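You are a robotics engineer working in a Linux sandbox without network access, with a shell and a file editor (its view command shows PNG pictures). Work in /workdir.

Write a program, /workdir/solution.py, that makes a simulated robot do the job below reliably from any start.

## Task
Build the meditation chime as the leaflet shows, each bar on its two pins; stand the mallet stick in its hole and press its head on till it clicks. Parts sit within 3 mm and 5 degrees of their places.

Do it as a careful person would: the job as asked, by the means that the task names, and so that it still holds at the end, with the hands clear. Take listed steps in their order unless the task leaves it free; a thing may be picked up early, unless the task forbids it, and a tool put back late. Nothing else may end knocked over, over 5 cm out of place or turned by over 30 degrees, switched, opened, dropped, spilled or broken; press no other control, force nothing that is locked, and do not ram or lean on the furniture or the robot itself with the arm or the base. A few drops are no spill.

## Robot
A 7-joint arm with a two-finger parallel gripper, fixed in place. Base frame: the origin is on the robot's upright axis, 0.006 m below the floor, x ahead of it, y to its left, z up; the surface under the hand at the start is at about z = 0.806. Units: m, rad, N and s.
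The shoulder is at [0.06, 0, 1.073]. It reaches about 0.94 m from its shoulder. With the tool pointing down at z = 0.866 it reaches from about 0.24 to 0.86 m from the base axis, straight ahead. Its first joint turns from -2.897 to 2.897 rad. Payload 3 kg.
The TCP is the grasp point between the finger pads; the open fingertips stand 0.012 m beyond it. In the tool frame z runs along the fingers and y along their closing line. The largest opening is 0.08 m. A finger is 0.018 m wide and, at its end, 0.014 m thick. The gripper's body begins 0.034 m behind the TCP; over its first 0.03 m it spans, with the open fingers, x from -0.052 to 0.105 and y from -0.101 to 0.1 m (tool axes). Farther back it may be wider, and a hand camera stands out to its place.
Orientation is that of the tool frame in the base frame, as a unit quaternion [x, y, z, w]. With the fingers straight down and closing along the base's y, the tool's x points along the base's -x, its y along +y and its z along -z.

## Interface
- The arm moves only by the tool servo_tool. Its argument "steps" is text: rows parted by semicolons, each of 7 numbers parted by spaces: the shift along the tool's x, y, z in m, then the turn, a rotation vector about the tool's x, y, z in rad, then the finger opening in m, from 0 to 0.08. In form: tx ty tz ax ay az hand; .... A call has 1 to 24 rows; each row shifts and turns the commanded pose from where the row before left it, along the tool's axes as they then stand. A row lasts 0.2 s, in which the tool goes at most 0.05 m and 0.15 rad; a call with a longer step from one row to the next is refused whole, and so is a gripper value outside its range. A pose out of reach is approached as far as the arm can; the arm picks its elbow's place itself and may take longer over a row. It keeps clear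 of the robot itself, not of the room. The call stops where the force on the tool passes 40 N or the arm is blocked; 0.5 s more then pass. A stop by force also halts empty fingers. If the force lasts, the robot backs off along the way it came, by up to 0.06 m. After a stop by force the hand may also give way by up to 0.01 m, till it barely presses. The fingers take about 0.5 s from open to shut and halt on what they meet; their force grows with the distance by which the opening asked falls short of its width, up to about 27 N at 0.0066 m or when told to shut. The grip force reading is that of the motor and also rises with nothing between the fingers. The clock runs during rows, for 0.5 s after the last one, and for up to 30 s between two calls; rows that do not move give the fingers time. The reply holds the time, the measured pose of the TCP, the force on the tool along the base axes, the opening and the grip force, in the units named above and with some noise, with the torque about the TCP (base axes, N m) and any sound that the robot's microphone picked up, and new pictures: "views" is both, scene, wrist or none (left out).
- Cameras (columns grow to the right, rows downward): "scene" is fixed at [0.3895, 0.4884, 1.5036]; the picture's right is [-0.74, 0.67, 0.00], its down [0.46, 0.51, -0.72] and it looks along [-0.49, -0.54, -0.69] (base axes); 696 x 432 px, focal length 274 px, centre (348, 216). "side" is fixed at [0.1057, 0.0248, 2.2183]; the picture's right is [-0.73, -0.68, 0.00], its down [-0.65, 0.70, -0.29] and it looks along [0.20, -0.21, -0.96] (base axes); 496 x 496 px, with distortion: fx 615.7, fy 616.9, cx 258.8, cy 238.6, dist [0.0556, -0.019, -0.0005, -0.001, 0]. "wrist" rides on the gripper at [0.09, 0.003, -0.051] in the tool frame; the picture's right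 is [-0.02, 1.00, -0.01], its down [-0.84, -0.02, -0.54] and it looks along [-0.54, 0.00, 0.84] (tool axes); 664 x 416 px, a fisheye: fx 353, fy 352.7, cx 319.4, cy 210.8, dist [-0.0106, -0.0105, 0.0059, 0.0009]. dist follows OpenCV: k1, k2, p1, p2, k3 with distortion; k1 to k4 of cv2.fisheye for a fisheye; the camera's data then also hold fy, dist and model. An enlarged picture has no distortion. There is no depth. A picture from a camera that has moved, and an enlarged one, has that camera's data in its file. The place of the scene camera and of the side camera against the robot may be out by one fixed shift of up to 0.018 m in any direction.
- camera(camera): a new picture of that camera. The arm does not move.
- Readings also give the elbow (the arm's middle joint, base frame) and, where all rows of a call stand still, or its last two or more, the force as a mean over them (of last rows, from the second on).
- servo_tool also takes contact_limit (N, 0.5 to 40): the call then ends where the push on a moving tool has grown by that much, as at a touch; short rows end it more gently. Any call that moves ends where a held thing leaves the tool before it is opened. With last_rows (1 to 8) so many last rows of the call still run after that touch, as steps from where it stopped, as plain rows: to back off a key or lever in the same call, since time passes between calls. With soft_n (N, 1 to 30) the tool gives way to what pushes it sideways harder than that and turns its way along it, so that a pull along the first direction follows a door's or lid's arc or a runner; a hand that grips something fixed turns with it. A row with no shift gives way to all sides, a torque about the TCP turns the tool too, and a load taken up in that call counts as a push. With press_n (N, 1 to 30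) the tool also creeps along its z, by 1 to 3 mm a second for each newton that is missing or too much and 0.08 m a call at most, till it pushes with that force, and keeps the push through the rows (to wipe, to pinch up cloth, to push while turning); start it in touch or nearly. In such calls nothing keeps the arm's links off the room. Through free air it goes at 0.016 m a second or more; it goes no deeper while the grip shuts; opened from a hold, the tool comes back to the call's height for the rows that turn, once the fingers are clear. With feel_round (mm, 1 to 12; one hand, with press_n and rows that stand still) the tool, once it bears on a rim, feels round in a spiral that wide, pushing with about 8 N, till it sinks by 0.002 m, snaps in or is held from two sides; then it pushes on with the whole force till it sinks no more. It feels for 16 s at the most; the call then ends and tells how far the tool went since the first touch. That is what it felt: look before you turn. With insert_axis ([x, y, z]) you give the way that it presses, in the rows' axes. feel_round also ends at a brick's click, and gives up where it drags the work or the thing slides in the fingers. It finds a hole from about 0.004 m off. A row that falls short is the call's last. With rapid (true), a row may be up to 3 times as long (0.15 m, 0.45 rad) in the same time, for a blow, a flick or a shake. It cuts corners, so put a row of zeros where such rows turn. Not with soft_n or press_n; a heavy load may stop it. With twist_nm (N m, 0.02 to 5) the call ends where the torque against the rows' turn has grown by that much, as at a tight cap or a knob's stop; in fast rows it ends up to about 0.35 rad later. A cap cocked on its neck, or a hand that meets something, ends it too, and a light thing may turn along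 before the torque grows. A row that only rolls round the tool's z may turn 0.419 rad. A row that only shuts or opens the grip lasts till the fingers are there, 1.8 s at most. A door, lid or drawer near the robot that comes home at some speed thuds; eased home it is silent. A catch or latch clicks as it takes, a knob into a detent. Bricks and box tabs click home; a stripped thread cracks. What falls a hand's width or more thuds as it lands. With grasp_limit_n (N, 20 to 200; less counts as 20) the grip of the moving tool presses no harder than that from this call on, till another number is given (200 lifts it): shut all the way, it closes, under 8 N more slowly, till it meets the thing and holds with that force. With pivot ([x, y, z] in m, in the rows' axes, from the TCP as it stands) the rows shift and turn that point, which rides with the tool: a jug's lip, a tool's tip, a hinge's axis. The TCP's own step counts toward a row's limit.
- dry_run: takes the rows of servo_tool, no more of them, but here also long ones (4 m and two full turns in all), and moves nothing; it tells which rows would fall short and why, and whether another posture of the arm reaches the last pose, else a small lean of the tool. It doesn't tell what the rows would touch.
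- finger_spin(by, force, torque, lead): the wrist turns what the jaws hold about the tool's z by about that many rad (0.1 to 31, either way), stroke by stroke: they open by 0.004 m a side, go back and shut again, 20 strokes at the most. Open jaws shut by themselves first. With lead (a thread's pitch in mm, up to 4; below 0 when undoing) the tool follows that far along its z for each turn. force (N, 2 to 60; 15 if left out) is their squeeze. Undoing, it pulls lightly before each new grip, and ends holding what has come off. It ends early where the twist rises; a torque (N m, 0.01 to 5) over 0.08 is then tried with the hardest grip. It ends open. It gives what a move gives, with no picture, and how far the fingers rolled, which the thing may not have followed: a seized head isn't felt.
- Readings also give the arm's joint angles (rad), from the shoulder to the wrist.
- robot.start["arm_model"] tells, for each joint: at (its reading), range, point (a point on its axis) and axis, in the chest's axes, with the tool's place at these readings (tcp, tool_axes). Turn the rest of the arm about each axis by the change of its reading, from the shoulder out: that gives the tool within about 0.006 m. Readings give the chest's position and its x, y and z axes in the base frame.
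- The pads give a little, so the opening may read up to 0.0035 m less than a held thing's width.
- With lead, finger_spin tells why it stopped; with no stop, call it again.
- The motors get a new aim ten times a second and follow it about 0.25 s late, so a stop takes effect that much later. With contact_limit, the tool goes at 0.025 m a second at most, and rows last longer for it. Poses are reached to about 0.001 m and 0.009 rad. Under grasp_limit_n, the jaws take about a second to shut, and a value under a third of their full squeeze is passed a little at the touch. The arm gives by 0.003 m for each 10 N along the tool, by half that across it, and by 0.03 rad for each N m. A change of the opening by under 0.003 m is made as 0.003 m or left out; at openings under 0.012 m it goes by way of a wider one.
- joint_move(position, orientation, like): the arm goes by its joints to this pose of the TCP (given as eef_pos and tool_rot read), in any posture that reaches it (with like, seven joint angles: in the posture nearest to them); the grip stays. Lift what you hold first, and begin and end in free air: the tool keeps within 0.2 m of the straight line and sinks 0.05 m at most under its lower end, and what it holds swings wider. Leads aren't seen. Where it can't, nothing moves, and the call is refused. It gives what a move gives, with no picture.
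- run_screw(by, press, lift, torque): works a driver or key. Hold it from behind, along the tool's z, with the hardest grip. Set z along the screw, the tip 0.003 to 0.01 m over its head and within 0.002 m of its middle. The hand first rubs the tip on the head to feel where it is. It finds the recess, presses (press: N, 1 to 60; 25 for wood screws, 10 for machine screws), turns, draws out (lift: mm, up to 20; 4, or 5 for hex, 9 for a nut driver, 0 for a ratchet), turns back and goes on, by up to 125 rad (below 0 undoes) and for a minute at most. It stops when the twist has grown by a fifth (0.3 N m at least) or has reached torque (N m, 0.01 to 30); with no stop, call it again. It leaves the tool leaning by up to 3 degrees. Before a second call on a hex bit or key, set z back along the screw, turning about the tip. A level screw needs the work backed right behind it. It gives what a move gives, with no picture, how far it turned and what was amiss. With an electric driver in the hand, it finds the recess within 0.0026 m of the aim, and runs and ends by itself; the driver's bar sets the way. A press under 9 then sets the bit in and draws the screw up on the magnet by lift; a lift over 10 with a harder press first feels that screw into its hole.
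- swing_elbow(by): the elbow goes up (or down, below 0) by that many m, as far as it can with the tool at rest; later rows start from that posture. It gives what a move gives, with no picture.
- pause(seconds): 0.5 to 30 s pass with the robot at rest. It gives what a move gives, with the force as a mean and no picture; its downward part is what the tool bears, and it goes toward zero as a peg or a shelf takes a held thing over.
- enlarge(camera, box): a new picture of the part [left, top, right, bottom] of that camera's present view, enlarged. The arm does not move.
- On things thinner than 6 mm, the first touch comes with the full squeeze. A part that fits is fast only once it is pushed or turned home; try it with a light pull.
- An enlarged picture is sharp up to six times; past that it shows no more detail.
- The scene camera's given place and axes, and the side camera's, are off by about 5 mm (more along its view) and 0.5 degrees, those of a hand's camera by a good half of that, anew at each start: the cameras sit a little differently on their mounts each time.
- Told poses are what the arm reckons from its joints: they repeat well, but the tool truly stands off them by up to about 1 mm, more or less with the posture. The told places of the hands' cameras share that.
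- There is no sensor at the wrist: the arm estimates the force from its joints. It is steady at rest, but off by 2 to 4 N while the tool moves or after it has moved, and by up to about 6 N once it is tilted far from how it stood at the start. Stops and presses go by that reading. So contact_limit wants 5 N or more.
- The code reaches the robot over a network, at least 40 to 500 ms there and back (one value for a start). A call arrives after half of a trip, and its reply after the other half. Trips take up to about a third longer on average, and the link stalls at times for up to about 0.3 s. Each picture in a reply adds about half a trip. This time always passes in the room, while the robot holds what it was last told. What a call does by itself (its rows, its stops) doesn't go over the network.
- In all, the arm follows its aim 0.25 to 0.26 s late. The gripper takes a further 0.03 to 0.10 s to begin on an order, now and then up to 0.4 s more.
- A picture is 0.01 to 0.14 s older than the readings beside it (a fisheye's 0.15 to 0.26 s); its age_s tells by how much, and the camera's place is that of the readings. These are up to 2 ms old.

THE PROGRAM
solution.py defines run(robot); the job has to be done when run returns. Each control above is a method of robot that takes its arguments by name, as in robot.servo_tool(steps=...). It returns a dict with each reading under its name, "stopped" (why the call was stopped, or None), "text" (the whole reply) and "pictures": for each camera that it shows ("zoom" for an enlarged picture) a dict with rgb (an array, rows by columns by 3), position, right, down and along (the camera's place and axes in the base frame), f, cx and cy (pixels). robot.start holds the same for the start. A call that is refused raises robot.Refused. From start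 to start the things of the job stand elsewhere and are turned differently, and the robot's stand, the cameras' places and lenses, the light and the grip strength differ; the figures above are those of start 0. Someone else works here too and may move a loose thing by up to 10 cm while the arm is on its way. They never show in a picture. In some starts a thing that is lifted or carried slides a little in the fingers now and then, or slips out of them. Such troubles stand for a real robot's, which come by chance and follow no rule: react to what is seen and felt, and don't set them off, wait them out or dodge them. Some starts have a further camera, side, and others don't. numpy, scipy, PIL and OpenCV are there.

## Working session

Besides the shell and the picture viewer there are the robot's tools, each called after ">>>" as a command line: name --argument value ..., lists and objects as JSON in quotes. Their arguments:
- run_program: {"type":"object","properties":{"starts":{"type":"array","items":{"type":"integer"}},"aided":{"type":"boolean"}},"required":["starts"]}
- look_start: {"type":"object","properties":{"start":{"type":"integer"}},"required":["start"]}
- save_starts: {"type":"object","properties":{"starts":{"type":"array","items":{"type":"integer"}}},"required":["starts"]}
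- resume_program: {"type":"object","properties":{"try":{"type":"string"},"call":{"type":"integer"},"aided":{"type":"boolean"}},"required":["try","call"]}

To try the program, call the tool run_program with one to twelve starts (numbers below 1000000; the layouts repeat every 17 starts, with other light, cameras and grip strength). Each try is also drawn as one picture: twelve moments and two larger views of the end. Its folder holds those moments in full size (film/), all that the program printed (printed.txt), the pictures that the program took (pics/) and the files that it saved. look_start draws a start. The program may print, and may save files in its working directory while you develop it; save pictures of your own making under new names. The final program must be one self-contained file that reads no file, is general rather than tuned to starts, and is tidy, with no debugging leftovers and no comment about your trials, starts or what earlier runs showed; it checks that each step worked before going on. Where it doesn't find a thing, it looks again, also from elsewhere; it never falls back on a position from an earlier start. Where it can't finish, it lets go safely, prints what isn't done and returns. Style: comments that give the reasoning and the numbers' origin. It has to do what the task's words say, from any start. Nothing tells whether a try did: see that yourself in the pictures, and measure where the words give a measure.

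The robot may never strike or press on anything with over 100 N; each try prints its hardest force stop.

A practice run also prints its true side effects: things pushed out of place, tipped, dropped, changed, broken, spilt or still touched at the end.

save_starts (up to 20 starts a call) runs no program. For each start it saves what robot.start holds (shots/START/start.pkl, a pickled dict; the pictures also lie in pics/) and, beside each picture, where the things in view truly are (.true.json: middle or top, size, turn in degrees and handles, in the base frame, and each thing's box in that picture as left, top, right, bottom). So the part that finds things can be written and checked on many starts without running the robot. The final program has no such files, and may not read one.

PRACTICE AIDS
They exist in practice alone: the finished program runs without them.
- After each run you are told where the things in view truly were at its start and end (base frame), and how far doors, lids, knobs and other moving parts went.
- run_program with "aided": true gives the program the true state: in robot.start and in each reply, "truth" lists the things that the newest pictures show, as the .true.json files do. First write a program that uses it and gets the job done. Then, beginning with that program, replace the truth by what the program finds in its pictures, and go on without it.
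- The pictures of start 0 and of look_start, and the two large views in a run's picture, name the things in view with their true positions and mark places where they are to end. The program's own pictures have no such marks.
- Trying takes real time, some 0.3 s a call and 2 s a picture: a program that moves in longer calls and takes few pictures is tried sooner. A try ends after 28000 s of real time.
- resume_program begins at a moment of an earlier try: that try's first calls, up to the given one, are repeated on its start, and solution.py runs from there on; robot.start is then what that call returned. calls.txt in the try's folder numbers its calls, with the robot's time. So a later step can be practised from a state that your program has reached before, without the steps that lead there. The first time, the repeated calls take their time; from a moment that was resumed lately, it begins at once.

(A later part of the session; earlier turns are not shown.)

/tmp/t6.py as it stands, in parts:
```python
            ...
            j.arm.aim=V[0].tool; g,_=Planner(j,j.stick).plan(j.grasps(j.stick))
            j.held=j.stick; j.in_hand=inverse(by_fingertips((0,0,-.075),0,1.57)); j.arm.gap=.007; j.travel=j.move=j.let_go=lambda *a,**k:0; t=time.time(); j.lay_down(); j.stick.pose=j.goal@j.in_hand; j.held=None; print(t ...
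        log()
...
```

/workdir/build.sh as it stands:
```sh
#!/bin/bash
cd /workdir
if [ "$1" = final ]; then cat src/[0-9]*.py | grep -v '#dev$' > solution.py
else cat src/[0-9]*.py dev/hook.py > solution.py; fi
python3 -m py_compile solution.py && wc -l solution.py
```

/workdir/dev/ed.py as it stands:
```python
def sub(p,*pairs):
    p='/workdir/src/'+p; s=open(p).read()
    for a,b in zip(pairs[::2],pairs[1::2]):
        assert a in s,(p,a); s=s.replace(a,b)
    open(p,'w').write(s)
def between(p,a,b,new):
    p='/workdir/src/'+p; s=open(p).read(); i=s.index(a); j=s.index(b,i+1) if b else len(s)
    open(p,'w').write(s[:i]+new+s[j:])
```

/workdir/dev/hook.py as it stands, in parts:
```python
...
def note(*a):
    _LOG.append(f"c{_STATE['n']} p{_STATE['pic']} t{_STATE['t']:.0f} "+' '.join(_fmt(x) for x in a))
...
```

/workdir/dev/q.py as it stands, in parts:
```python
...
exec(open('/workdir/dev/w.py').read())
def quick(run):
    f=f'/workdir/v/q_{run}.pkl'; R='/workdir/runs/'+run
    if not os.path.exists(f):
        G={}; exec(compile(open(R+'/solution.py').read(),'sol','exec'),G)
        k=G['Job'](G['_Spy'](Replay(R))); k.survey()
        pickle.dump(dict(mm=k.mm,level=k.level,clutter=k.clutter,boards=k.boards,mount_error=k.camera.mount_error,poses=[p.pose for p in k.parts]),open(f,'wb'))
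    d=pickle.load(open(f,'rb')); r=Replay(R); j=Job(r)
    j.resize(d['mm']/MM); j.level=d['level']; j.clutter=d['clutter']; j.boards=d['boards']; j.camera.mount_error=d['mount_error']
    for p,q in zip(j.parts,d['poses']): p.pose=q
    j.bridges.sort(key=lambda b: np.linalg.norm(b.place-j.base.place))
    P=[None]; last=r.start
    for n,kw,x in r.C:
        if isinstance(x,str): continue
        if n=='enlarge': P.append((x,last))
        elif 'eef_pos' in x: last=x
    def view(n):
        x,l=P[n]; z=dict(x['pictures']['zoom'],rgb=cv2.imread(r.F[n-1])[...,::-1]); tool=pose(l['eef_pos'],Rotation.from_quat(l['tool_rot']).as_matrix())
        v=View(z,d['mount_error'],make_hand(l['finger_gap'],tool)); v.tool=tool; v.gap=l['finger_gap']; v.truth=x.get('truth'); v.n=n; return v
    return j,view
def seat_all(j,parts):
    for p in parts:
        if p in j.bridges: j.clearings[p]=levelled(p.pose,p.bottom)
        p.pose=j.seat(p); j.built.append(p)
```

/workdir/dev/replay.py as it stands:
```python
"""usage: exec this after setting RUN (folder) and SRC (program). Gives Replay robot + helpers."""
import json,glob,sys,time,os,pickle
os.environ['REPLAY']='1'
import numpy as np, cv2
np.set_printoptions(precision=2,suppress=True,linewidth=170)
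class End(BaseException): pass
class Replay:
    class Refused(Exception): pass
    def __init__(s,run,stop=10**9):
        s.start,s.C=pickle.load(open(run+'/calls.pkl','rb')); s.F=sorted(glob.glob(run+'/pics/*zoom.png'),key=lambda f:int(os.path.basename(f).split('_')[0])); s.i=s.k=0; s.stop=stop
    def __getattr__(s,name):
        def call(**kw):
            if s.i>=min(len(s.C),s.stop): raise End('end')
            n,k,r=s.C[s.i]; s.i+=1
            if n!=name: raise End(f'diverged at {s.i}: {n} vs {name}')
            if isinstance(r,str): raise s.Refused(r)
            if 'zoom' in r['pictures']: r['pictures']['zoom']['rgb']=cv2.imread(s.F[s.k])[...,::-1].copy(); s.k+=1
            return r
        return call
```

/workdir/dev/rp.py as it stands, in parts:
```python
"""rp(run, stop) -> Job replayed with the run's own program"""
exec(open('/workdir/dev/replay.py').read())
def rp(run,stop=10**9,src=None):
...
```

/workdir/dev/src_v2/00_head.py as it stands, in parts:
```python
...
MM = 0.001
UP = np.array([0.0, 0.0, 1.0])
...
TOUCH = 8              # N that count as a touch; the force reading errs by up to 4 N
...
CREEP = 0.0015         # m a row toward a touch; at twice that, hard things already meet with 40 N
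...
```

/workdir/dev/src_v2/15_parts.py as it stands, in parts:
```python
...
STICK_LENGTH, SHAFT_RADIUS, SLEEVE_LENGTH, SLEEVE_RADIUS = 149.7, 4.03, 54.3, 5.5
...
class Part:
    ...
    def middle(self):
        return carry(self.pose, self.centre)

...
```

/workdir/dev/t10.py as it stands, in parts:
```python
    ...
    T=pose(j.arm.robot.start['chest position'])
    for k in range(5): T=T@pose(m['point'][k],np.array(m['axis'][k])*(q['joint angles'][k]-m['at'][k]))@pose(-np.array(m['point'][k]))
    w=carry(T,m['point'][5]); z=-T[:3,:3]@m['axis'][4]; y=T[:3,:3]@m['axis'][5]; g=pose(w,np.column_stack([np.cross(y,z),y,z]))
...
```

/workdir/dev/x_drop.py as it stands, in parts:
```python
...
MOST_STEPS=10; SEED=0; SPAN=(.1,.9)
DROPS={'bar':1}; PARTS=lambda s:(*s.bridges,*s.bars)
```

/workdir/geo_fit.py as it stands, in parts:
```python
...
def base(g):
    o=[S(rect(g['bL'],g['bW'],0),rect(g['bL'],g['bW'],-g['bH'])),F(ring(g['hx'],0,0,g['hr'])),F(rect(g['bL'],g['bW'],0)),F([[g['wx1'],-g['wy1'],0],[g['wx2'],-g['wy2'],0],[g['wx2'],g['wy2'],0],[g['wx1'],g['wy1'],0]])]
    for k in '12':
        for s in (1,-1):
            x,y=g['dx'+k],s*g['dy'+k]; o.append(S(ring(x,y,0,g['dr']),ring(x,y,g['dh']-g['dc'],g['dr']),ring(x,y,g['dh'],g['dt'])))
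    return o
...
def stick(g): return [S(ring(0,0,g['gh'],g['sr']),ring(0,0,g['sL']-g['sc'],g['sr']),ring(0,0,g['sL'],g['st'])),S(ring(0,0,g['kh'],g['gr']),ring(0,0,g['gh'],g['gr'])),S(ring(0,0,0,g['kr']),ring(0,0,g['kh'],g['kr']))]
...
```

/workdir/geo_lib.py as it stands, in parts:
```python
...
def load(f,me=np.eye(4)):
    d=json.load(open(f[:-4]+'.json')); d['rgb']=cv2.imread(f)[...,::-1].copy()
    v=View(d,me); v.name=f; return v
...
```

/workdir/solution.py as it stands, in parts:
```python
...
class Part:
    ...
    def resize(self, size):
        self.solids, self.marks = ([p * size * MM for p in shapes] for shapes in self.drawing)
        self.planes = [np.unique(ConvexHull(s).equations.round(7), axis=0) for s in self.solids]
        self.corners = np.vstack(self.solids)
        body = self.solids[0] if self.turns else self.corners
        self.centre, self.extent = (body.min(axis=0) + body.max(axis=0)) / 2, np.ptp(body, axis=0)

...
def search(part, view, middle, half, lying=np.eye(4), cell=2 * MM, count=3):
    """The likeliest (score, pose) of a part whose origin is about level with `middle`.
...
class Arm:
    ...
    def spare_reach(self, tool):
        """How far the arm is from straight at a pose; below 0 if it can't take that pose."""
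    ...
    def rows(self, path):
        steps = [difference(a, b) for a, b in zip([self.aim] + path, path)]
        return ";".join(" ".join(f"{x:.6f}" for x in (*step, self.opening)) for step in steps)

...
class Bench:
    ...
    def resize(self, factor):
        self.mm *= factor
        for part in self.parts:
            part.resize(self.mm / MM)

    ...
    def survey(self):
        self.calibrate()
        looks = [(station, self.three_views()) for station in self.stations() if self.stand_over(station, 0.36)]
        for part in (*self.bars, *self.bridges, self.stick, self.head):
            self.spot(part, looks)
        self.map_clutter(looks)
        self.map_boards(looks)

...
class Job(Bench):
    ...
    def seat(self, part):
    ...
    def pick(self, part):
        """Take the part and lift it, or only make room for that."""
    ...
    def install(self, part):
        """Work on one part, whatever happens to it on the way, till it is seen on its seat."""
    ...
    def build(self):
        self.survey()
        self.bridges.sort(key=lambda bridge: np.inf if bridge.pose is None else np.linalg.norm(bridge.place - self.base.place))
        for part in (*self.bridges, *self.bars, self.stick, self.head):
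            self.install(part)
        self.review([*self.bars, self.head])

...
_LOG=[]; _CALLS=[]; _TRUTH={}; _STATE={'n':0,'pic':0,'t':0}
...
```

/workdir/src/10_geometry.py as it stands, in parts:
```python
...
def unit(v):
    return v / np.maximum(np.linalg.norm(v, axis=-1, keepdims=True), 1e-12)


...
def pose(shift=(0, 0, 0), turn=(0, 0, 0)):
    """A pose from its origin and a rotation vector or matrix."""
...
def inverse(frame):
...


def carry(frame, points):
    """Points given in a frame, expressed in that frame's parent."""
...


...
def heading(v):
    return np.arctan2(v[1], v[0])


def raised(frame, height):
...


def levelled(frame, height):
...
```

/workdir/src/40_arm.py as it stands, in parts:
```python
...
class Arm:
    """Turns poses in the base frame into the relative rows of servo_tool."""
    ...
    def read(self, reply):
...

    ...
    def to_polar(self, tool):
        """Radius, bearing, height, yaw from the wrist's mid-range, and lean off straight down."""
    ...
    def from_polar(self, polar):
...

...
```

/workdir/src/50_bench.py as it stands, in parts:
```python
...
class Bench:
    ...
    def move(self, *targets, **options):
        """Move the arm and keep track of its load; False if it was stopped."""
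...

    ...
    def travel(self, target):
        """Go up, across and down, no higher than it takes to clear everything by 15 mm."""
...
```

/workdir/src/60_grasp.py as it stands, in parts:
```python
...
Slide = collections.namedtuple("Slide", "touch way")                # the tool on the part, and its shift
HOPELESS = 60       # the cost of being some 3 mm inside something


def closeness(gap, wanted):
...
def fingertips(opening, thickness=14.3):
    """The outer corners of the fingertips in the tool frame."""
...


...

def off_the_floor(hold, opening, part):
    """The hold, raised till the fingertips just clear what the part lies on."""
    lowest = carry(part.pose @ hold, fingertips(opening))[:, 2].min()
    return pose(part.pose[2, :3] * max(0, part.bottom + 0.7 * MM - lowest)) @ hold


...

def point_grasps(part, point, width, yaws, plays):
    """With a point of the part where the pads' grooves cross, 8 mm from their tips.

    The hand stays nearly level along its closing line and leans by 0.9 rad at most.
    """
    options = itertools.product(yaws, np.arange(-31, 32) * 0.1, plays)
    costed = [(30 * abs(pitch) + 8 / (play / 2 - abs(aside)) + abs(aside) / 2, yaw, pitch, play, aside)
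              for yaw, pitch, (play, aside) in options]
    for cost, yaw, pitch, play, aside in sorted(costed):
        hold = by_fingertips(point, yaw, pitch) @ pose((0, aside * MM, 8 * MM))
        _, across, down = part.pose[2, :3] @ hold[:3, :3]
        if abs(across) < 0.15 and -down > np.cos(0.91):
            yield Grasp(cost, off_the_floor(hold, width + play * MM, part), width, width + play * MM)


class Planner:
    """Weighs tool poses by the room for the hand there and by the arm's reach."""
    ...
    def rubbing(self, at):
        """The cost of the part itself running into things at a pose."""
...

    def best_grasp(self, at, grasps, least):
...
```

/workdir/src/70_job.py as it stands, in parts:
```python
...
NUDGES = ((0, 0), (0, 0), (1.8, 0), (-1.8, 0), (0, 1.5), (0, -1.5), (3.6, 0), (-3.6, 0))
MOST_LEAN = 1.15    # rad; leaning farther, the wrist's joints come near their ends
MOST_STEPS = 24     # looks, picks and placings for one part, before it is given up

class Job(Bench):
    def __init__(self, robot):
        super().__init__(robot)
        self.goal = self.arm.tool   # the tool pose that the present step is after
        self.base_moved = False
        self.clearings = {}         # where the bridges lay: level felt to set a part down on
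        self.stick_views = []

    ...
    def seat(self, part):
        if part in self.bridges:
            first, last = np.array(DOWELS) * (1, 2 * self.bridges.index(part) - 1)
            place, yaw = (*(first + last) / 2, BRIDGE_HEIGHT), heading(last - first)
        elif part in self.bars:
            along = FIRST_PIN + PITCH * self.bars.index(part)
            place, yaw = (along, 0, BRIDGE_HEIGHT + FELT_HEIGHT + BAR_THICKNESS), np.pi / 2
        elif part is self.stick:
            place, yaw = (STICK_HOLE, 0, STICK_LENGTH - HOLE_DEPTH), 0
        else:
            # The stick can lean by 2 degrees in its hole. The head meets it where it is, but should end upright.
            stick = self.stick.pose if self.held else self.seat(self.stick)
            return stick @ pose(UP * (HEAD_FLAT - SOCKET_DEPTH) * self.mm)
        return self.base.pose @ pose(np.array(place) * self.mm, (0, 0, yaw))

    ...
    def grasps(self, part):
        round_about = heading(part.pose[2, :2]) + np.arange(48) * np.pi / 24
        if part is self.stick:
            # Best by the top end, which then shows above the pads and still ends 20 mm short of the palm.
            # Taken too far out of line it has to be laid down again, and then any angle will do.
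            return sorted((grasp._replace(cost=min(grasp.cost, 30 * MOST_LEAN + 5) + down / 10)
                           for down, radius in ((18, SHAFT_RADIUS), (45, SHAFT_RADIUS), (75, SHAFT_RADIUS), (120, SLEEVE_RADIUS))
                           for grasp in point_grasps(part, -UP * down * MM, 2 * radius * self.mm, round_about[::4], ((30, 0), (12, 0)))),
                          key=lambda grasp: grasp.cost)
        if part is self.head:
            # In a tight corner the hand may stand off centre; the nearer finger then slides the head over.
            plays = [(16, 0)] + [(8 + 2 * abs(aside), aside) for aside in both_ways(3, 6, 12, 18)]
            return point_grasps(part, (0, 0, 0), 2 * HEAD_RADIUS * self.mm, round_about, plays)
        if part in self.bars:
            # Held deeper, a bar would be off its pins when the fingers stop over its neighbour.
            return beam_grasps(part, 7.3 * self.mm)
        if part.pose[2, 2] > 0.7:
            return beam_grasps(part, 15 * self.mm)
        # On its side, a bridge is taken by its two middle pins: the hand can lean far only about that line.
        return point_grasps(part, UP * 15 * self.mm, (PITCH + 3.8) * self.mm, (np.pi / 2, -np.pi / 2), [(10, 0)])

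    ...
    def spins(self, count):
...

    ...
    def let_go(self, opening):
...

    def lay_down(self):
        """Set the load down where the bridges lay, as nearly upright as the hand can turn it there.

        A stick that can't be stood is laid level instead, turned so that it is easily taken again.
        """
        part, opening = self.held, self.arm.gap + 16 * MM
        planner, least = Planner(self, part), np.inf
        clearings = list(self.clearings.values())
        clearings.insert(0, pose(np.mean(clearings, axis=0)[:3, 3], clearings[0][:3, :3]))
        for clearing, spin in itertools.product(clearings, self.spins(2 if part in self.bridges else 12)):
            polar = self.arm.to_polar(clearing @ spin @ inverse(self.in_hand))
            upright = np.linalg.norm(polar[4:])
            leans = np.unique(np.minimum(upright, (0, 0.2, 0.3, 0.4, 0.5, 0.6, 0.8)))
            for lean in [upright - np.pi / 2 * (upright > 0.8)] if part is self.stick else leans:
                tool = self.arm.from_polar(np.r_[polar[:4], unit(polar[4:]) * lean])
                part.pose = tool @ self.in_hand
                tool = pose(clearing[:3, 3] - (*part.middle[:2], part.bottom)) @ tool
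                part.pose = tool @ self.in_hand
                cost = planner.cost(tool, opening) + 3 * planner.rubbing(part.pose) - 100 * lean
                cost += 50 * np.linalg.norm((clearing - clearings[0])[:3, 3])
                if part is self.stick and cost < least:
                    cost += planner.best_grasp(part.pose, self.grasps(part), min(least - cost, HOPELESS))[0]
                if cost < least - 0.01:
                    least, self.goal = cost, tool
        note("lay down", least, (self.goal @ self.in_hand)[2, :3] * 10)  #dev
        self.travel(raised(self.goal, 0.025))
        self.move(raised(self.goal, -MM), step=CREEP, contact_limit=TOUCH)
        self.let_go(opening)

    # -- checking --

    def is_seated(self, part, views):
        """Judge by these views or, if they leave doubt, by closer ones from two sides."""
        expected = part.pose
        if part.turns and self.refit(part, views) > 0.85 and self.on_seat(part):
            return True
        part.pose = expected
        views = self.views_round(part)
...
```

```bash
cd /workdir && cat > /tmp/e.py <<'E'
exec(open('/workdir/dev/ed.py').read())
sub('60_grasp.py','''def off_the_floor(hold, opening, part):
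    """The hold, raised till the fingertips just clear what the part lies on."""
    lowest = carry(part.pose @ hold, fingertips(opening))[:, 2].min()
    return pose(part.pose[2, :3] * max(0, part.bottom + 0.7 * MM - lowest)) @ hold
''','''def off_the_floor(hold, opening, part, floor=None):
    """The hold, raised till the fingertips just clear what the part lies on."""
    lowest = carry(part.pose @ hold, fingertips(opening))[:, 2].min()
    return pose(part.pose[2, :3] * max(0, (floor or part.bottom) + 0.7 * MM - lowest)) @ hold
''','def point_grasps(part, point, width, yaws, plays):','def point_grasps(part, point, width, yaws, plays, floor=None):',
'''off_the_floor(hold, width + play * MM, part), width, width + play * MM)
''','''off_the_floor(hold, width + play * MM, part, floor), width, width + play * MM)


def stick_grasps(stick, yaws, mm):
    """Best by the top end, which then shows above the pads and still ends 20 mm short of the palm."""
    grasps = []
    for down, radius in ((18, SHAFT_RADIUS), (45, SHAFT_RADIUS), (75, SHAFT_RADIUS), (120, SLEEVE_RADIUS)):
        point = -UP * down * MM
        # Lying, it offers so little to hold that the tips are aimed 2 mm too low, to be stopped by touch.
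        floor = carry(stick.pose, point)[2] - (radius + 2 + 12 * abs(stick.pose[2, 2])) * MM
        for grasp in point_grasps(stick, point, 2 * radius * mm, yaws, ((30, 0), (12, 0), (12, 4), (12, -4)), floor):
            # Taken too far out of line it has to be laid down again, and then any angle will do.
            grasps.append(grasp._replace(cost=down / 10 + (grasp.cost if -grasp.hold[2, 2] > np.cos(MOST_LEAN) else 45)))
    return sorted(grasps, key=lambda grasp: grasp.cost)
''','''HOPELESS = 60       # the cost of being some 3 mm inside something
''','''HOPELESS = 60       # the cost of being some 3 mm inside something
MOST_LEAN = 1.15    # rad; with the hand leaning farther, the wrist's joints come near their ends
''')
between('70_job.py','            # Best by the top end','        if part is self.head:\n            # In a tight','''            return stick_grasps(part, round_about[::4], self.mm)
''')
sub('70_job.py','''MOST_LEAN = 1.15    # rad; leaning farther, the wrist's joints come near their ends
''','',
'''        self.clearings = {}         # where the bridges lay: level felt to set a part down on
''','''        self.homes = {}             # where the parts lay at first
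''','''        if part in self.bridges:
            self.clearings.setdefault(part, levelled(part.pose, part.bottom))
''','''        self.homes.setdefault(part, levelled(part.pose, part.bottom))
''')
between('70_job.py','    def lay_down','    # -- checking','''    def settings(self, part):
        """Ways to set the load on the felt where the bridges lay; the more upright, the cheaper."""
        homes = [self.homes[bridge] for bridge in self.bridges if bridge in self.homes]
        homes.insert(0, pose(np.mean(homes, axis=0)[:3, 3], homes[0][:3, :3]))
        for home, spin in itertools.product(homes, self.spins(2 if part in self.bridges else 8)):
            polar = self.arm.to_polar(home @ spin @ inverse(self.in_hand))
            for lean in np.unique(np.minimum(np.linalg.norm(polar[4:]), (0, 0.2, 0.3, 0.4, 0.5, 0.6, 0.8))):
                part.pose = self.arm.from_polar(np.r_[polar[:4], unit(polar[4:]) * lean]) @ self.in_hand
                at = pose(home[:3, 3] - (*part.middle[:2], part.bottom)) @ part.pose
                yield 50 * np.linalg.norm((home - homes[0])[:3, 3]) - 100 * lean, at

    def layings(self, stick, planner):
        """Ways to lay the stick across the rails as a bar lay; the easier it is taken again, the cheaper."""
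        for bar, spin in itertools.product(self.bars, self.spins(2)):
            level = pose(UP * SHAFT_RADIUS * self.mm, (0, np.pi / 2, 0))
            rolled = pose(-stick.centre, (0, 0, -heading(self.in_hand[2])))
            stick.pose = self.homes[bar] @ spin @ level @ rolled
            yield planner.best_grasp(stick.pose, self.grasps(stick), HOPELESS)[0], stick.pose

    def lay_down(self):
        part, opening = self.held, self.arm.gap + 16 * MM
        planner, hold = Planner(self, part), inverse(self.in_hand)
        options = [(cost + planner.cost(at @ hold, opening) + 3 * planner.rubbing(at), at @ hold)
                   for cost, at in (self.layings(part, planner) if part is self.stick else self.settings(part))]
        self.goal = min(options, key=lambda option: option[0])[1]
        note("lay down", min(o[0] for o in options), (self.goal @ self.in_hand)[2, :3] * 10)  #dev
        self.travel(raised(self.goal, 0.025))
        self.move(raised(self.goal, -MM), step=CREEP, contact_limit=TOUCH)
        self.let_go(opening)

''')
E
python3 /tmp/e.py; sed -i 's/if p in j.bridges: j.clearings\[p\]=/j.homes[p]=/' dev/q.py; sed -i 's/; print(time.time()-t); Planner/; print("%.0fs"%(time.time()-t)); Planner/; s/g,_=Planner(j,b).plan(j.grasps(b)); o+=.*; seat_all/seat_all/' /tmp/t6.py; python3 /tmp/t6.py | grep -v "^  \|spotted"
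```

```text
-- 016_start7 113
9s
plan 29.99 29.03 [-2.6 -0.1 -71.9] [36.9 0.8 -43.8] 146.33 37.96
lay down 27.36 [10.0 -0.0 0.0]
plan 27.13 23.33 [9.3 -0.0 -14.9] [-36.9 0.0 -43.8] 80.07 37.96
-- 016_start7 120
-- 016_start8 101
8s
plan 33.68 26.33 [8.0 5.0 -15.3] [-35.0 -21.6 -39.9] 138.40 38.11
lay down 27.50 [10.0 -0.0 0.0]
plan 27.20 23.33 [9.3 -0.0 -14.9] [-36.9 0.0 -43.8] 62.52 38.11
-- 016_start8 107
8s
plan 30.63 23.33 [7.2 5.1 -14.7] [-30.3 -21.2 -43.8] 138.73 38.11
lay down 27.50 [10.0 -0.0 0.0]
plan 27.20 23.33 [9.3 -0.0 -14.9] [-36.9 0.0 -43.8] 62.52 38.11
-- 016_start8 119
-- 017_start9 87
10s
plan 34.88 29.33 [-6.6 5.8 -15.2] [33.6 -29.7 -35.6] -67.08 37.80
lay down 28.77 [10.0 -0.0 0.0]
plan 28.54 23.33 [9.3 -0.0 -14.9] [-36.9 0.0 -43.8] 75.87 37.80
012_start0 | lay 26.96 26.35 23.33 [9.3 -0.0 -14.9]
012_start1 | lay 26.97 26.65 23.33 [9.3 -0.0 -14.9]
014_start11 | lay 28.25 28.08 23.33 [9.3 -0.0 -14.9]
014_start5 | lay 28.41 28.32 23.33 [9.3 -0.0 -14.9]
015_start3 | lay 28.76 28.54 23.33 [9.3 -0.0 -14.9]
015_start6 | lay 27.74 27.60 23.33 [9.3 -0.0 -14.9]
016_start7 | lay 27.36 27.35 23.33 [9.3 -0.0 -14.9]
016_start8 | lay 27.50 27.47 23.33 [9.3 -0.0 -14.9]
016_start10 | lay 26.88 26.66 23.33 [9.3 -0.0 -14.9]
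017_start2 | lay 34.22 33.29 33.13 [9.6 -0.0 -15.8]
017_start9 | lay 28.77 28.56 23.33 [9.3 -0.0 -14.9]
017_start12 | lay 28.02 27.88 23.33 [9.3 -0.0 -14.9]
017_start14 | lay 27.84 27.83 23.33 [9.3 -0.0 -14.9]
```

```bash
cd /workdir && cat > dev/mk.py <<'E'
"""mk.py RUN PART [x_file...] : build solution.py that resumes RUN where PART (stick|head|red|bridge) begins; prints the call"""
import sys,os,pickle,base64,zlib,re,subprocess
import numpy as np
run,part=sys.argv[1:3]; os.chdir('/workdir'); subprocess.run('./build.sh',stdout=subprocess.DEVNULL)
d=pickle.load(open(f'v/q_{run}.pkl','rb')); st,_=pickle.load(open(f'runs/{run}/calls.pkl','rb')); st['pictures']['wrist']['rgb']=np.zeros((416,664,3),np.uint8)
blob=base64.b64encode(zlib.compress(pickle.dumps((d,st)))).decode()
n={'bridge':0,'red':2,'stick':10,'head':11}[part]
s=f'''
import base64,zlib
_D,_ST=pickle.loads(zlib.decompress(base64.b64decode("{blob}")))
_init=Job.__init__
def _ji(self,robot):
    now=robot.start; robot.start=_ST; _init(self,robot)
    self.arm.read(robot.servo_tool(steps="0 0 0 0 0 0 0.08")); self.arm.aim=self.arm.tool
def _sv(j):
    d=_D; j.resize(d['mm']/MM); j.level=d['level']; j.clutter=d['clutter']; j.boards=d['boards']; j.camera.mount_error=d['mount_error']
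    for p,q in zip(j.parts,d['poses']): p.pose=q
    j.bridges.sort(key=lambda b: np.linalg.norm(b.place-j.base.place))
    for p in [*j.bridges,*j.bars,j.stick][:{n}]:
        j.homes[p]=levelled(p.pose,p.bottom); p.pose=j.seat(p); j.built.append(p)
Job.__init__=_ji; Job.survey=_sv
'''
open('solution.py','a').write(s+''.join(open('dev/'+f).read() if f.endswith('.py') else f+'\n' for f in sys.argv[3:]))
print('call',re.search(r'c(\d+) \S+ \S+ ===== '+part,open(f'runs/{run}/log.txt').read())[1])
E
cat > dev/x_loop.py <<'E'

# drop the part ROUNDS times, re-taking it from its seat each time
def _build(self):
    global _R
    _R=np.random.default_rng(SEED)
    self.survey(); part=PART(self); DROPS.clear()
    for k in range(ROUNDS):
        DROPS[part.name.split()[-1]]=_N[part]+EACH
        if part in self.built:
            self.built.remove(part)
            try: self.pick(part)
            except Setback as e: note('SETBACK',e)
        self.lost_at.clear(); self.snags.clear()
        self.install(part)
_ld=Job.lay_down
def _ld2(self):
    self._laying=1
    try: _ld(self)
    finally: self._laying=0
Job.build=_build; Job.lay_down=_ld2; MOST_STEPS=14; EACH=1
E
python3 dev/mk.py 017_start14 stick x_drop.py x_loop.py 'PART=lambda s:s.stick; ROUNDS=5; SEED=1; SPAN=(.3,1)'; sed -n '300,312p' runs/017_start14/calls.txt | cut -c1-80; grep -B3 "===== stick" runs/017_start14/log.txt | cut -c1-60
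```

```text
call 301
300 461.1 s servo_tool
301 461.2 s enlarge
302 464.9 s servo_tool
303 465.0 s enlarge
304 469.7 s servo_tool
305 469.8 s enlarge
306 472.1 s servo_tool
307 472.2 s enlarge
308 474.5 s servo_tool
309 477.1 s servo_tool
310 477.1 s enlarge
311 478.4 s servo_tool
312 479.4 s servo_tool
c297 p81 t456 is on? [-0.2 -0.3 9.1] 9.63 0.29
c301 p82 t461 refit white bar 0.99 [-1.0 -0.4 0.6 0.9 12.2 4
c301 p82 t461 on seat? white bar [-1.1 -0.4 0.6] 0.74
c301 p82 t461 ===== stick
```

>>> resume_program --try "017_start14" --call 301 --aided true

```text
start 14: the program ran to its end; ended at 855 s after 200 calls; force stops 0; side effects: none; picture: runs/018_start14/film.png
truly, at the start (base frame, m): chime base middle [0.511, 0.171, 0.815], turned -96.0 degrees; pin bridge middle [0.62, 0.143, 0.815], turned 95.0 degrees; pin bridge middle [0.666, 0.189, 0.815], turned 95.0 degrees; chime bar middle [0.422, 0.471, 0.811], turned 88.0 degrees; chime bar middle [0.518, -0.146, 0.811], turned -79.0 degrees; chime bar middle [0.484, -0.242, 0.811], turned 82.0 degrees; chime bar middle [0.405, 0.392, 0.811], turned -86.0 degrees; chime bar middle [0.433, 0.601, 0.811], turned -96.0 degrees; chime bar middle [0.519, -0.084, 0.811], turned 87.0 degrees; chime bar middle [0.438, 0.527, 0.811], turned -117.0 degrees; chime bar middle [0.519, -0.201, 0.811], turned 95.0 degrees; mallet stick middle [0.658, 0.005, 0.871], turned 8.0 degrees; mallet head middle [0.672, 0.487, 0.803], turned -44.0 degrees; bar board middle [0.423, 0.5, 0.799], turned -92.0 degrees
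truly, at the end (base frame, m): chime base middle [0.511, 0.171, 0.815], turned -96.0 degrees; pin bridge middle [0.479, 0.186, 0.843], turned 88.0 degrees; pin bridge middle [0.547, 0.18, 0.843], turned 81.0 degrees; chime bar middle [0.524, 0.296, 0.85], turned 84.0 degrees; chime bar middle [0.521, 0.265, 0.85], turned -95.0 degrees; chime bar middle [0.517, 0.232, 0.85], turned 85.0 degrees; chime bar middle [0.515, 0.199, 0.85], turned -96.0 degrees; chime bar middle [0.512, 0.167, 0.85], turned -96.0 degrees; chime bar middle [0.509, 0.134, 0.85], turned 84.0 degrees; chime bar middle [0.505, 0.102, 0.85], turned -95.0 degrees; chime bar middle [0.501, 0.069, 0.85], turned 84.0 degrees; mallet stick middle [0.421, 0.036, 0.823], turned -101.0 degrees; mallet head middle [0.672, 0.487, 0.803], turned -44.0 degrees; bar board middle [0.519, -0.158, 0.799], turned -103.0 degrees
truly, parts that move: middle bench drawer slides from 0 (shut) to 360 (open) mm: 0 at the start, 0 to 0 on the way, 0 at the end; add key slides from 0 (shut) to 2 (open) mm: -0 at the start, -0 to -0 on the way, -0 at the end; start key slides from 0 (shut) to 2 (open) mm: -0 at the start, -0 to -0 on the way, -0 at the end; clear key slides from 0 (shut) to 2 (open) mm: -0 at the start, -0 to -0 on the way, -0 at the end; mat spray trigger turns from 0 (shut) to 20 (open) degrees: -0 at the start, -0 to -0 on the way, -0 at the end
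Stopped: the stick couldn't be fitted. Not in place: stick, head.
```

```bash
cd /workdir && ./S 018_start14; ./P 018_start14 0 30 | grep -v "travel at" | cut -c1-150 | head -70; ls runs/018_start14/pics | head -3; cat p.py
```

```text
#018_start14
p0 stick: g2 !p4:stick slipped sti+ g47 layp11 g28 L =1.9 g2
p25 stick: !p25:stick slipped sti? sti+ >p32:{'out of reach, approached as far as arm c !p32:arm was stopped on its way >p33:{'out of reach, approached as far as arm c !p33:arm was stopped on its way >p34:{'out of reach, approached as far as arm c !p34:arm was stopped on its way >p35:{'out of reach, approached as far as arm c !p35:arm was stopped on its way >p36:{'out of reach, approached as far as arm c !p36:arm was stopped on its way >p37:{'out of reach, approached as far as arm c !p37:arm was stopped on its way >p38:{'out of reach, approached as far as arm c !p38:arm was stopped on its way >p39:{'out of reach, approached as far as arm c !p39:arm was stopped on its way >p40:{'out of reach, approached as far as arm c !p40:arm was stopped on its way >p41:{'out of reach, approached as far as arm c !p41:arm was stopped on its way >p42:{'out of reach, approached as far as arm c !p42:arm was stopped on its way >p43:{'out of reach, approached as far as arm c !p43:arm was stopped on its way >p44:{'out of reach, approached as far as arm c !p44:arm was stopped on its way
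p0 ===== stick
p2 refit stick 0.97 [0.6 -0.1 -1.4 -4.0 2.5 -8.7] T[-0.4 -1.0 -0.7]
p2 plan 2.38 2.33 [-0.0 0.0 -14.0] [0.0 -0.0 -57.3] -95.60 37.74
p3 refit stick 0.93 [-0.1 0.1 -0.1 -0.7 0.5 -7.1] T[-0.5 -1.0 -0.8]
p3 plan 2.35 2.33 [-0.0 0.0 -14.0] [0.0 -0.0 -57.3] -92.00 37.74
p4 refit stick 0.93 [0.2 -0.2 0.3 -0.4 -0.1 30.9] T[-0.3 -1.3 -0.5]
p4 at grasp [0.5 -0.2 0.9 0.3 -3.1 6.1] [-0.9 -0.5 -0.1] 38.20
p4 gripped 7.50 7.74 31.00 [-0.8 -0.5 0.0]
p4 place cost 0.03
p4 DROP 0.66
p4 SETBACK the stick slipped out of the fingers
p7     stick 0.69 0.84 [140.4 -55.7 2.9] [9.4 -3.0 -1.3]
p7 spotted stick 1.19 T[-0.6 0.1 -1.5]
p9 refit stick 0.72 [5.5 -0.8 -0.4 6.9 68.8 16.7] T[-0.4 -0.1 -0.8]
p9 plan 47.04 46.80 [7.5 1.7 -18.7] [-53.8 18.2 7.4] -57.15 19.74
p10 refit stick 0.77 [-0.1 -0.0 -0.3 0.3 -0.6 3.0] T[-0.1 -0.1 -0.9]
p10 plan 46.80 46.80 [7.5 1.7 -18.7] [-53.8 18.4 7.4] -57.10 19.74
p11 refit stick 0.79 [0.3 0.1 -0.1 0.7 -0.3 -1.6] T[0.0 0.1 -0.6]
p11 at grasp [0.4 -0.0 0.5 0.2 0.4 2.8] [1.2 0.9 -0.3] 20.00
p11 gripped 6.50 7.74 31.00 [1.2 0.9 -0.2]
p11 place cost inf
p11 lay down 27.84 [9.5 -3.2 0.0]
p13 refit stick 0.93 [0.0 -0.5 0.2 -7.7 -27.2 -3.2] T[0.1 -1.2 -1.1]
p13 plan 28.78 23.33 [8.5 -2.9 -15.1] [-34.9 11.9 -43.8] 84.87 37.74
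p14 refit stick 0.91 [0.1 0.0 0.2 -0.0 -0.6 5.6] T[-0.1 -1.1 -1.0]
p14 plan 27.94 23.33 [8.4 -2.9 -15.1] [-34.9 12.1 -43.8] 84.85 37.74
p15 refit stick 0.94 [-0.0 0.3 -0.2 -0.4 -0.3 35.4] T[0.1 -0.9 -1.0]
p15 at grasp [-0.1 -0.5 0.6 -4.3 -0.1 0.5] [-2.3 -1.1 -0.1] 38.00
p15 gripped 6.80 7.74 31.10 [-2.3 -1.0 0.0]
p15 place cost 0.04
p16 refit stick 0.97 [0.0 0.0 -0.4 -0.2 7.7 0.0] T[-0.7 0.5 0.5]
p16 in hand [-16.3 -0.0 -6.2] [-638.8 -2.7 -769.4]
p16 chime 0.93 [0.2 1.5 0.3 -0.3 2.0 0.1] T[1.1 -1.0 1.5]
p17 refit stick 0.94 [0.1 0.2 0.3 -0.3 -2.0 -0.0] T[0.0 0.7 0.7]
p17 in hand [-16.4 -0.3 -6.4] [-640.3 -2.3 -768.1]
p17 chime 0.93 [-0.0 0.3 0.4 0.0 -0.1 0.1] T[1.4 -1.0 2.0]
p17 move ended row 22: touch [-3.9 -1.2 -3.9 0.7 -0.7 2.9] [-1.1 -1.5 1.3]
p17 lowered [-0.5 0.6 -1.2] [-1.1 -1.5 1.3]
p18 refit stick 0.91 [0.0 0.0 -0.3 -5.8 6.0 -0.0] T[-0.2 -0.7 0.2]
p18 in hand [-16.2 -0.3 -6.2] [-637.4 -9.8 -770.5]
p18 chime 0.92 [0.0 -0.0 -0.1 0.2 0.2 0.3] T[1.4 -1.0 1.8]
p18 is on? [-0.4 -0.0 -1.3] 0.00 0.58
p21 refit stick 0.96 [-0.6 -1.3 -1.4 0.9 -3.7 12.3] T[-0.4 -0.6 0.1]
p21 on seat? stick [-0.3 -1.2 -1.4] 0.22
p23 refit stick 0.93 [0.3 0.5 -0.2 0.2 0.8 25.3] T[0.1 -0.9 -0.2]
p23 plan 2.39 2.33 [-0.0 -0.0 -14.0] [0.0 0.0 -57.3] -97.34 37.74
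p24 refit stick 0.95 [0.1 -0.5 -0.2 -0.3 -0.7 20.3] T[-0.4 -1.1 -0.4]
p24 plan 2.36 2.33 [-0.0 -0.0 -14.0] [0.0 0.0 -57.3] -92.16 37.74
p25 refit stick 0.95 [-0.1 0.3 0.2 -0.2 -0.1 9.1] T[-0.2 -1.0 -0.2]
p25 at grasp [-0.4 -0.2 0.0 0.8 0.6 -2.5] [-0.3 -0.2 0.5] 38.00
p25 gripped 7.80 7.74 30.60 [-0.4 -0.2 0.6]
p25 ===== stick
p25 place cost 0.02
p25 DROP 0.97
p25 SETBACK the stick slipped out of the fingers
p28 spotted stick 1.00 False
340_zoom.json
340_zoom.png
343_zoom.json
"""p.py run ncols scale picnumbers... (1-based zoom index as in log 'pN'); N:x,y,w crops"""
import sys,glob,os,cv2,numpy as np
run=glob.glob('/workdir/runs/'+sys.argv[1])[0]; n=int(sys.argv[2]); S=int(664*float(sys.argv[3]))
ims=[]
for a in sys.argv[4:]:
    if '_' in a: run=glob.glob('/workdir/runs/'+a)[0]; continue
    F=sorted(glob.glob(run+'/pics/*zoom.png'),key=lambda f:int(os.path.basename(f).split('_')[0]))
    k,_,c=a.partition(':')
    for kk in (range(int(k.split('-')[0]),int(k.split('-')[1])+1) if '-' in k else [int(k)]):
        im=cv2.imread(F[kk-1])
        if c: x,y,w=map(int,c.split(',')); im=im[y:y+w,x:x+w]
        im=cv2.resize(im,(S,S),interpolation=cv2.INTER_AREA if im.shape[0]>S else cv2.INTER_CUBIC); cv2.putText(im,str(kk),(4,18),0,0.6,(0,255,255),2); ims.append(im)
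while len(ims)%n: ims.append(ims[0]*0)
cv2.imwrite('/workdir/v/a.png',np.vstack([np.hstack(ims[i:i+n]) for i in range(0,len(ims),n)]))
```

```bash
cd /workdir && ./P 018_start14 31 34 | cut -c1-170 | head -24; cat > /tmp/t2.py <<'E'
exec(open('/workdir/dev/q.py').read())
r=Replay('/workdir/runs/018_start14'); a=Arm(Replay('/workdir/runs/017_start14')); k=0
for n,kw,x in r.C:
    if isinstance(x,str) or 'eef_pos' not in x: continue
    tool=pose(x['eef_pos'],Rotation.from_quat(x['tool_rot']).as_matrix())
    if 'out of reach' in x['text']:
        k+=1
        if k in(1,2,9): print(x['text'][x['text'].index('out of reach'):].split('\n')[0][:400],np.array(x['joint angles']),a.to_polar(tool))
E
python3 /tmp/t2.py; python3 p.py 018_start14 4 .55 26 29 32 33
```

```text
p31     stick 0.51 0.85 [143.4 -79.1 -2.9] [9.0 -1.4 -4.2]
p31 spotted stick 1.11 T[-1.3 -1.0 1.0]
p31 travel at 224.87
p32 travel at 183.00
p32   > servo_tool None {'out of reach, approached as far as the arm can': "row 15 (row 15: the arm would meet the robot's body; short 
p32 move ended None [-29.5 -13.8 5.8 -34.0 28.9 -358.6] [-0.3 -1.7 0.8]
p32 SETBACK the arm was stopped on its way
p32 travel at 223.00
p33 travel at 183.00
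p33   > servo_tool None {'out of reach, approached as far as the arm can': "row 15 (row 15: the arm would meet the robot's body; short 
p33 move ended None [-28.5 -13.3 6.1 -30.4 30.2 -346.7] [0.5 -2.0 -0.3]
p33 SETBACK the arm was stopped on its way
p33 travel at 223.00
p34 travel at 183.00
p34   > servo_tool None {'out of reach, approached as far as the arm can': "row 15 (row 15: the arm would meet the robot's body; short 
p34 move ended None [-29.4 -13.5 6.1 -34.4 27.1 -354.2] [0.0 0.0 -0.8]
p34 SETBACK the arm was stopped on its way
p34 travel at 223.00
out of reach, approached as far as the arm can: row 1 [ 0.12 -0.65 -0.38  2.92 -0.12  0.78 -1.11] [ 0.33 -0.16  0.98  0.37  0.13 -0.08  0.  ]
out of reach, approached as far as the arm can: row 1 [ 0.41 -0.59 -0.01  2.9  -0.21  0.78  1.36] [ 0.33  0.36  0.98 -1.95 -0.11 -0.11  0.  ]
out of reach, approached as far as the arm can: row 1 [ 2.44  0.37 -2.39  2.47  0.3   0.97  0.68] [ 0.44  0.07  1.03 -1.7  -0.   -0.    0.  ]
```

View /workdir/v/a.png

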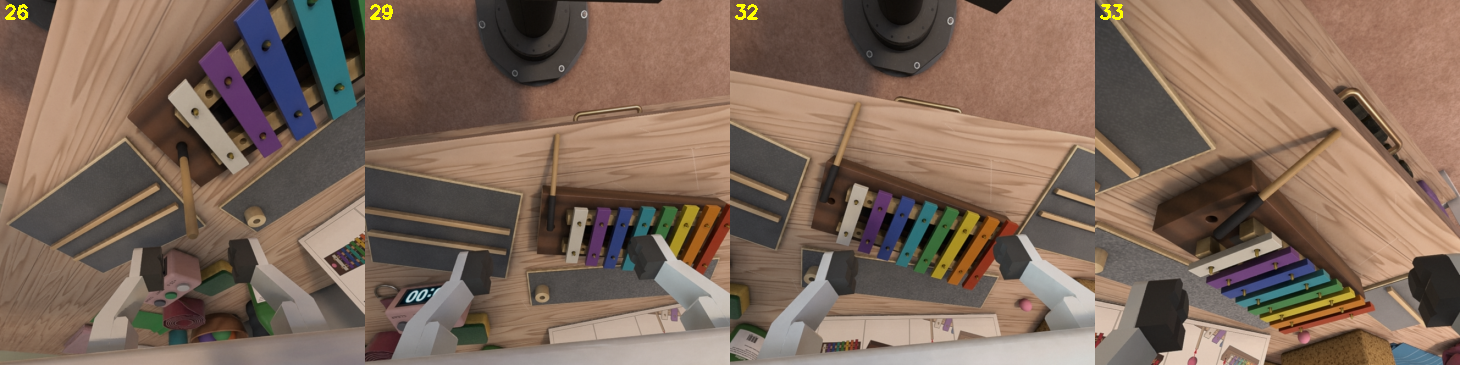

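```bash
cd /workdir && cat > /tmp/t2.py <<'E'
exec(open('/workdir/dev/q.py').read())
for run in sorted(glob.glob('/workdir/runs/01[2-8]_*')):
    r=Replay(run); Q=np.array([x['joint angles'] for n,kw,x in r.C if not isinstance(x,str) and 'joint angles' in x])
    print(run[-11:],Q.min(0)[[1,2,3,4,5]],Q.max(0)[[1,2,3,4,5]],sum(n=='swing_elbow' for n,_,_ in r.C))
E
python3 /tmp/t2.py; ./build.sh; cat >> solution.py <<'E'

def _build(self):
    import re
    a=self.arm; b=0.2
    self.travel(a.from_polar(np.r_[0.5,b,1.15,-a.mid_twist,0,0,0]))
    for lean in (0,0.5,-0.5):
      for z in (0.83,0.9,0.98,1.06,1.15):
        o=''
        for tw in (-2.4,-1.6,-0.8,0,0.8,1.6,2.4):
            L=np.array([np.sin(b),-np.cos(b),0])*lean
            s=a.from_polar(np.r_[0.5,b,z,tw,L]); path=a.between(a.aim,s,.2,.8); n=len(path)
            R=np.arange(.46,.12,-.02); path+=[a.from_polar(np.r_[r,b,z,tw,L]) for r in R]
            t=str(a.robot.dry_run(steps=a.rows(path)).get('would fall short')); m=re.search(r'row (\d+)',t)
            o+=' %.2f%s'%(R[max(int(m[1])-1-n,0)],'B' if 'body' in t.split(';')[0] else 'J') if m else ' -----'
        _LOG.clear(); print(lean,z,o)
    print(t[:300])
    q=list(a.robot.start['joint angles']); q[0]=b
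    r=a.robot.joint_move(position=(a.aim[:3,3]+(0,0,.02)).tolist(),orientation=Rotation.from_matrix(a.aim[:3,:3]).as_quat().tolist(),like=q); print(r['text'][:500], a.aim[:3,3])
Job.build=_build; Job.withdraw=lambda s:0
E
```

```text
/012_start0 [-1.37 -1.43  1.64 -1.1   0.21] [0.5  0.96 3.03 0.83 1.64] 105
/012_start1 [-0.72 -1.4   1.24 -0.71  0.54] [1.   0.95 2.55 0.57 1.73] 5
013_start11 [-0.58 -0.26  0.92 -0.5   0.23] [1.23 0.6  2.65 0.47 1.67] 0
/013_start5 [-0.69 -0.76  1.02 -0.7   0.13] [1.28 0.18 2.68 0.67 1.66] 1
014_start11 [-0.58 -0.26  0.99 -0.74  0.13] [1.21 0.93 2.65 0.89 1.67] 1
/014_start5 [-0.69 -0.71  1.01 -1.32 -0.14] [1.26 0.51 2.68 0.52 1.67] 1
/015_start3 [-0.61 -0.72  1.18 -0.81  0.3 ] [1.04 0.67 2.67 0.62 1.72] 6
/015_start6 [-0.68 -0.73  1.09 -0.9   0.03] [1.04 0.59 2.51 0.85 1.79] 9
016_start10 [-1.33 -1.76  1.58 -0.97  0.34] [0.53 1.49 3.03 0.96 1.81] 253
/016_start7 [-0.78 -0.8   1.04 -0.74  0.33] [0.79 0.7  2.86 0.43 1.67] 12
/016_start8 [-0.62 -0.86  1.02 -0.97  0.45] [0.97 0.56 2.65 0.3  1.7 ] 4
017_start12 [-0.56 -0.48  1.09 -0.53  0.51] [0.98 0.89 2.67 0.39 1.66] 6
017_start14 [-0.82 -0.47  1.1  -0.5   0.38] [1.09 1.09 2.88 0.61 1.57] 9
/017_start2 [-0.77 -0.55  1.1  -0.36  0.29] [1.02 0.77 2.83 0.76 1.7 ] 6
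/017_start9 [-1.72 -2.44  1.18 -1.32  0.22] [1.24 1.71 3.03 1.47 2.01] 29
018_start14 [-0.67 -2.85  1.94 -1.78  0.35] [1.71 0.51 2.97 1.28 1.68] 38
1927 solution.py
```

>>> run_program --starts '[14]' --aided true

```text
start 14: the program ran to its end; ended at 12 s after 107 calls; force stops 0; side effects: none; picture: runs/019_start14/film.png
truly, at the start (base frame, m): chime base middle [0.511, 0.171, 0.815], turned -96.0 degrees; pin bridge middle [0.62, 0.143, 0.815], turned 95.0 degrees; pin bridge middle [0.666, 0.189, 0.815], turned 95.0 degrees; chime bar middle [0.422, 0.471, 0.811], turned 88.0 degrees; chime bar middle [0.518, -0.146, 0.811], turned -79.0 degrees; chime bar middle [0.484, -0.242, 0.811], turned 82.0 degrees; chime bar middle [0.405, 0.392, 0.811], turned -86.0 degrees; chime bar middle [0.433, 0.601, 0.811], turned -96.0 degrees; chime bar middle [0.519, -0.084, 0.811], turned 87.0 degrees; chime bar middle [0.438, 0.527, 0.811], turned -117.0 degrees; chime bar middle [0.519, -0.201, 0.811], turned 95.0 degrees; mallet stick middle [0.658, 0.005, 0.871], turned 8.0 degrees; mallet head middle [0.672, 0.487, 0.803], turned -44.0 degrees; bar board middle [0.423, 0.5, 0.799], turned -92.0 degrees
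truly, at the end (base frame, m): chime base middle [0.511, 0.171, 0.815], turned -96.0 degrees; pin bridge middle [0.62, 0.143, 0.815], turned 95.0 degrees; pin bridge middle [0.666, 0.189, 0.815], turned 95.0 degrees; chime bar middle [0.422, 0.471, 0.811], turned 88.0 degrees; chime bar middle [0.518, -0.146, 0.811], turned -79.0 degrees; chime bar middle [0.484, -0.242, 0.811], turned 82.0 degrees; chime bar middle [0.405, 0.392, 0.811], turned -86.0 degrees; chime bar middle [0.433, 0.601, 0.811], turned -96.0 degrees; chime bar middle [0.519, -0.084, 0.811], turned 87.0 degrees; chime bar middle [0.438, 0.527, 0.811], turned -117.0 degrees; chime bar middle [0.519, -0.201, 0.811], turned 95.0 degrees; mallet stick middle [0.658, 0.005, 0.871], turned 8.0 degrees; mallet head middle [0.672, 0.487, 0.803], turned -44.0 degrees; bridge board middle [0.669, 0.189, 0.805], turned -87.0 degrees; add key middle [0.687, -0.165, 0.85], slid to -0.0 (shut 0.0, open 0.002)
truly, parts that move: add key slides from 0 (shut) to 2 (open) mm: -0 at the start, -0 to -0 on the way, -0 at the end
0 0.83  0.24J 0.24J 0.24J 0.24J 0.24J 0.24J 0.26B
0 0.9  0.28J 0.26B 0.26B 0.26B 0.26B 0.26B 0.26B
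0 0.98  0.24J 0.20J 0.22B 0.20J 0.22J 0.20J 0.22J
0 1.06  0.16B 0.16B 0.16B 0.14B 0.16B 0.16B 0.14J
0 1.15  ----- ----- ----- ----- ----- ----- -----
0.5 0.83  0.28B 0.28B 0.28B 0.28B 0.28B 0.28B 0.28B
0.5 0.9  0.22J 0.22J 0.22J 0.32J 0.32J 0.22J 0.22J
0.5 0.98  0.36J 0.34B 0.34B 0.34B 0.34B 0.34B 0.34B
0.5 1.06  0.32J 0.28J 0.28J 0.28J 0.28J 0.28J 0.28J
0.5 1.15  0.18J 0.18J 0.18J 0.18J 0.18J 0.18J 0.18J
-0.5 0.83  0.14B 0.14B 0.14B 0.14B 0.14B 0.14B 0.18J
-0.5 0.9  0.16J 0.14B 0.16B 0.14B 0.16B 0.14B 0.14B
-0.5 0.98  0.14B 0.14B 0.14B 0.14B 0.14B 0.14B -----
-0.5 1.06  ----- ----- ----- ----- ----- ----- -----
-0.5 1.15  ----- ----- ----- ----- ----- ----- -----
None
time: 11.6
eef_pos: [0.5497, 0.0997, 1.1697]
tool_rot: [-0.101, 0.995, 0.0, 0.001]
force: [-1.7, -1.0, -0.7]
moment: [0.15, -0.22, -0.07]
finger_gap: 0.0801
finger_force: 0.1
joint angles: [0.761, -0.227, -0.508, 2.033, -0.113, 1.307, 0.091]
elbow: [0.087, -0.03, 1.3969]
chest position: [-0.0002, 0.0, 1.073]
chest axes: [[1.0, 0.0, 0.0], [0.0, 1.0, 0.0], [0.0, 0.0, 1.0]] [0.54983329 0.09933467 1.15      ]
The chime is built, and the mallet stands in its hole with its head on.
```

```bash
cd /workdir && python3 - <<'E'
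import re
s=open('/workdir/p.py').read()
s=s.replace("    k,_,c=a.partition(':')","    if '_ji' in open(run+'/solution.py').read(): F=F[1:]\n    k,_,c=a.partition(':')"); open('/workdir/p.py','w').write(s)
s=open('/workdir/dev/replay.py').read()
s=s.replace("s.i=s.k=0; s.stop=stop","s.i=s.k=0; s.stop=stop\n        if '_ji' in open(run+'/solution.py').read(): s.F=s.F[1:]"); open('/workdir/dev/replay.py','w').write(s)
s=open('/workdir/dev/q.py').read()
s=s.replace("def quick(run):","def quick(run,resumed=None):").replace("    P=[None]; last=r.start","    if resumed: r=Replay('/workdir/runs/'+resumed)\n    P=[None]; last=r.start"); open('/workdir/dev/q.py','w').write(s)
E
ls runs/018_start14/pics/*zoom.png | wc -l; tail -1 runs/018_start14/log.txt; cat > /tmp/t2.py <<'E'
exec(open('/workdir/dev/q.py').read())
r=Replay('/workdir/runs/018_start14'); a=Arm(Replay('/workdir/runs/017_start14')); k=0
for i,(n,kw,x) in enumerate(r.C):
    if isinstance(x,str) or 'eef_pos' not in x: continue
    tool=pose(x['eef_pos'],Rotation.from_quat(x['tool_rot']).as_matrix())
    if 'body' in x['text']:
        k+=1
        if k in(1,9):
          for n,kw,x in r.C[i-2:i+1]:
            if 'eef_pos' in x: tool=pose(x['eef_pos'],Rotation.from_quat(x['tool_rot']).as_matrix()); print(n,[v for kk,v in x.items() if 'out of' in kk],np.array(x['joint angles']),a.to_polar(tool),a.spare_reach(tool))
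E
python3 /tmp/t2.py; ls runs/018_start14/film | tail -3
```

```text
45
c200 p44 t855 cpu 32.43
swing_elbow ['row 1'] [ 2.61  0.7  -2.79  2.96  0.48  0.87 -1.57] [ 0.31 -0.18  0.97  0.39  0.13 -0.08  0.  ] 0.022341957311969945
servo_tool ["row 15 (row 15: the arm would meet the robot's body; short by 0.011 m and 0.105 rad)"] [ 2.26  1.71 -1.92  2.86  1.27  1.68 -0.17] [ 0.31  0.27  0.97 -1.5  -0.06 -0.1   0.  ] 0.017753949194393742
swing_elbow ['row 1'] [ 2.6   0.7  -2.79  2.96  0.49  0.87 -1.58] [ 0.31 -0.18  0.97  0.38  0.13 -0.08  0.  ] 0.021563273388806814
servo_tool ["row 15 (row 15: the arm would meet the robot's body; short by 0.011 m and 0.105 rad)"] [ 2.26  1.69 -1.93  2.86  1.27  1.66 -0.16] [ 0.31  0.27  0.97 -1.51 -0.06 -0.1   0.  ] 0.017759844498236088
09_563s.png
10_778s.png
11_855s.png
```

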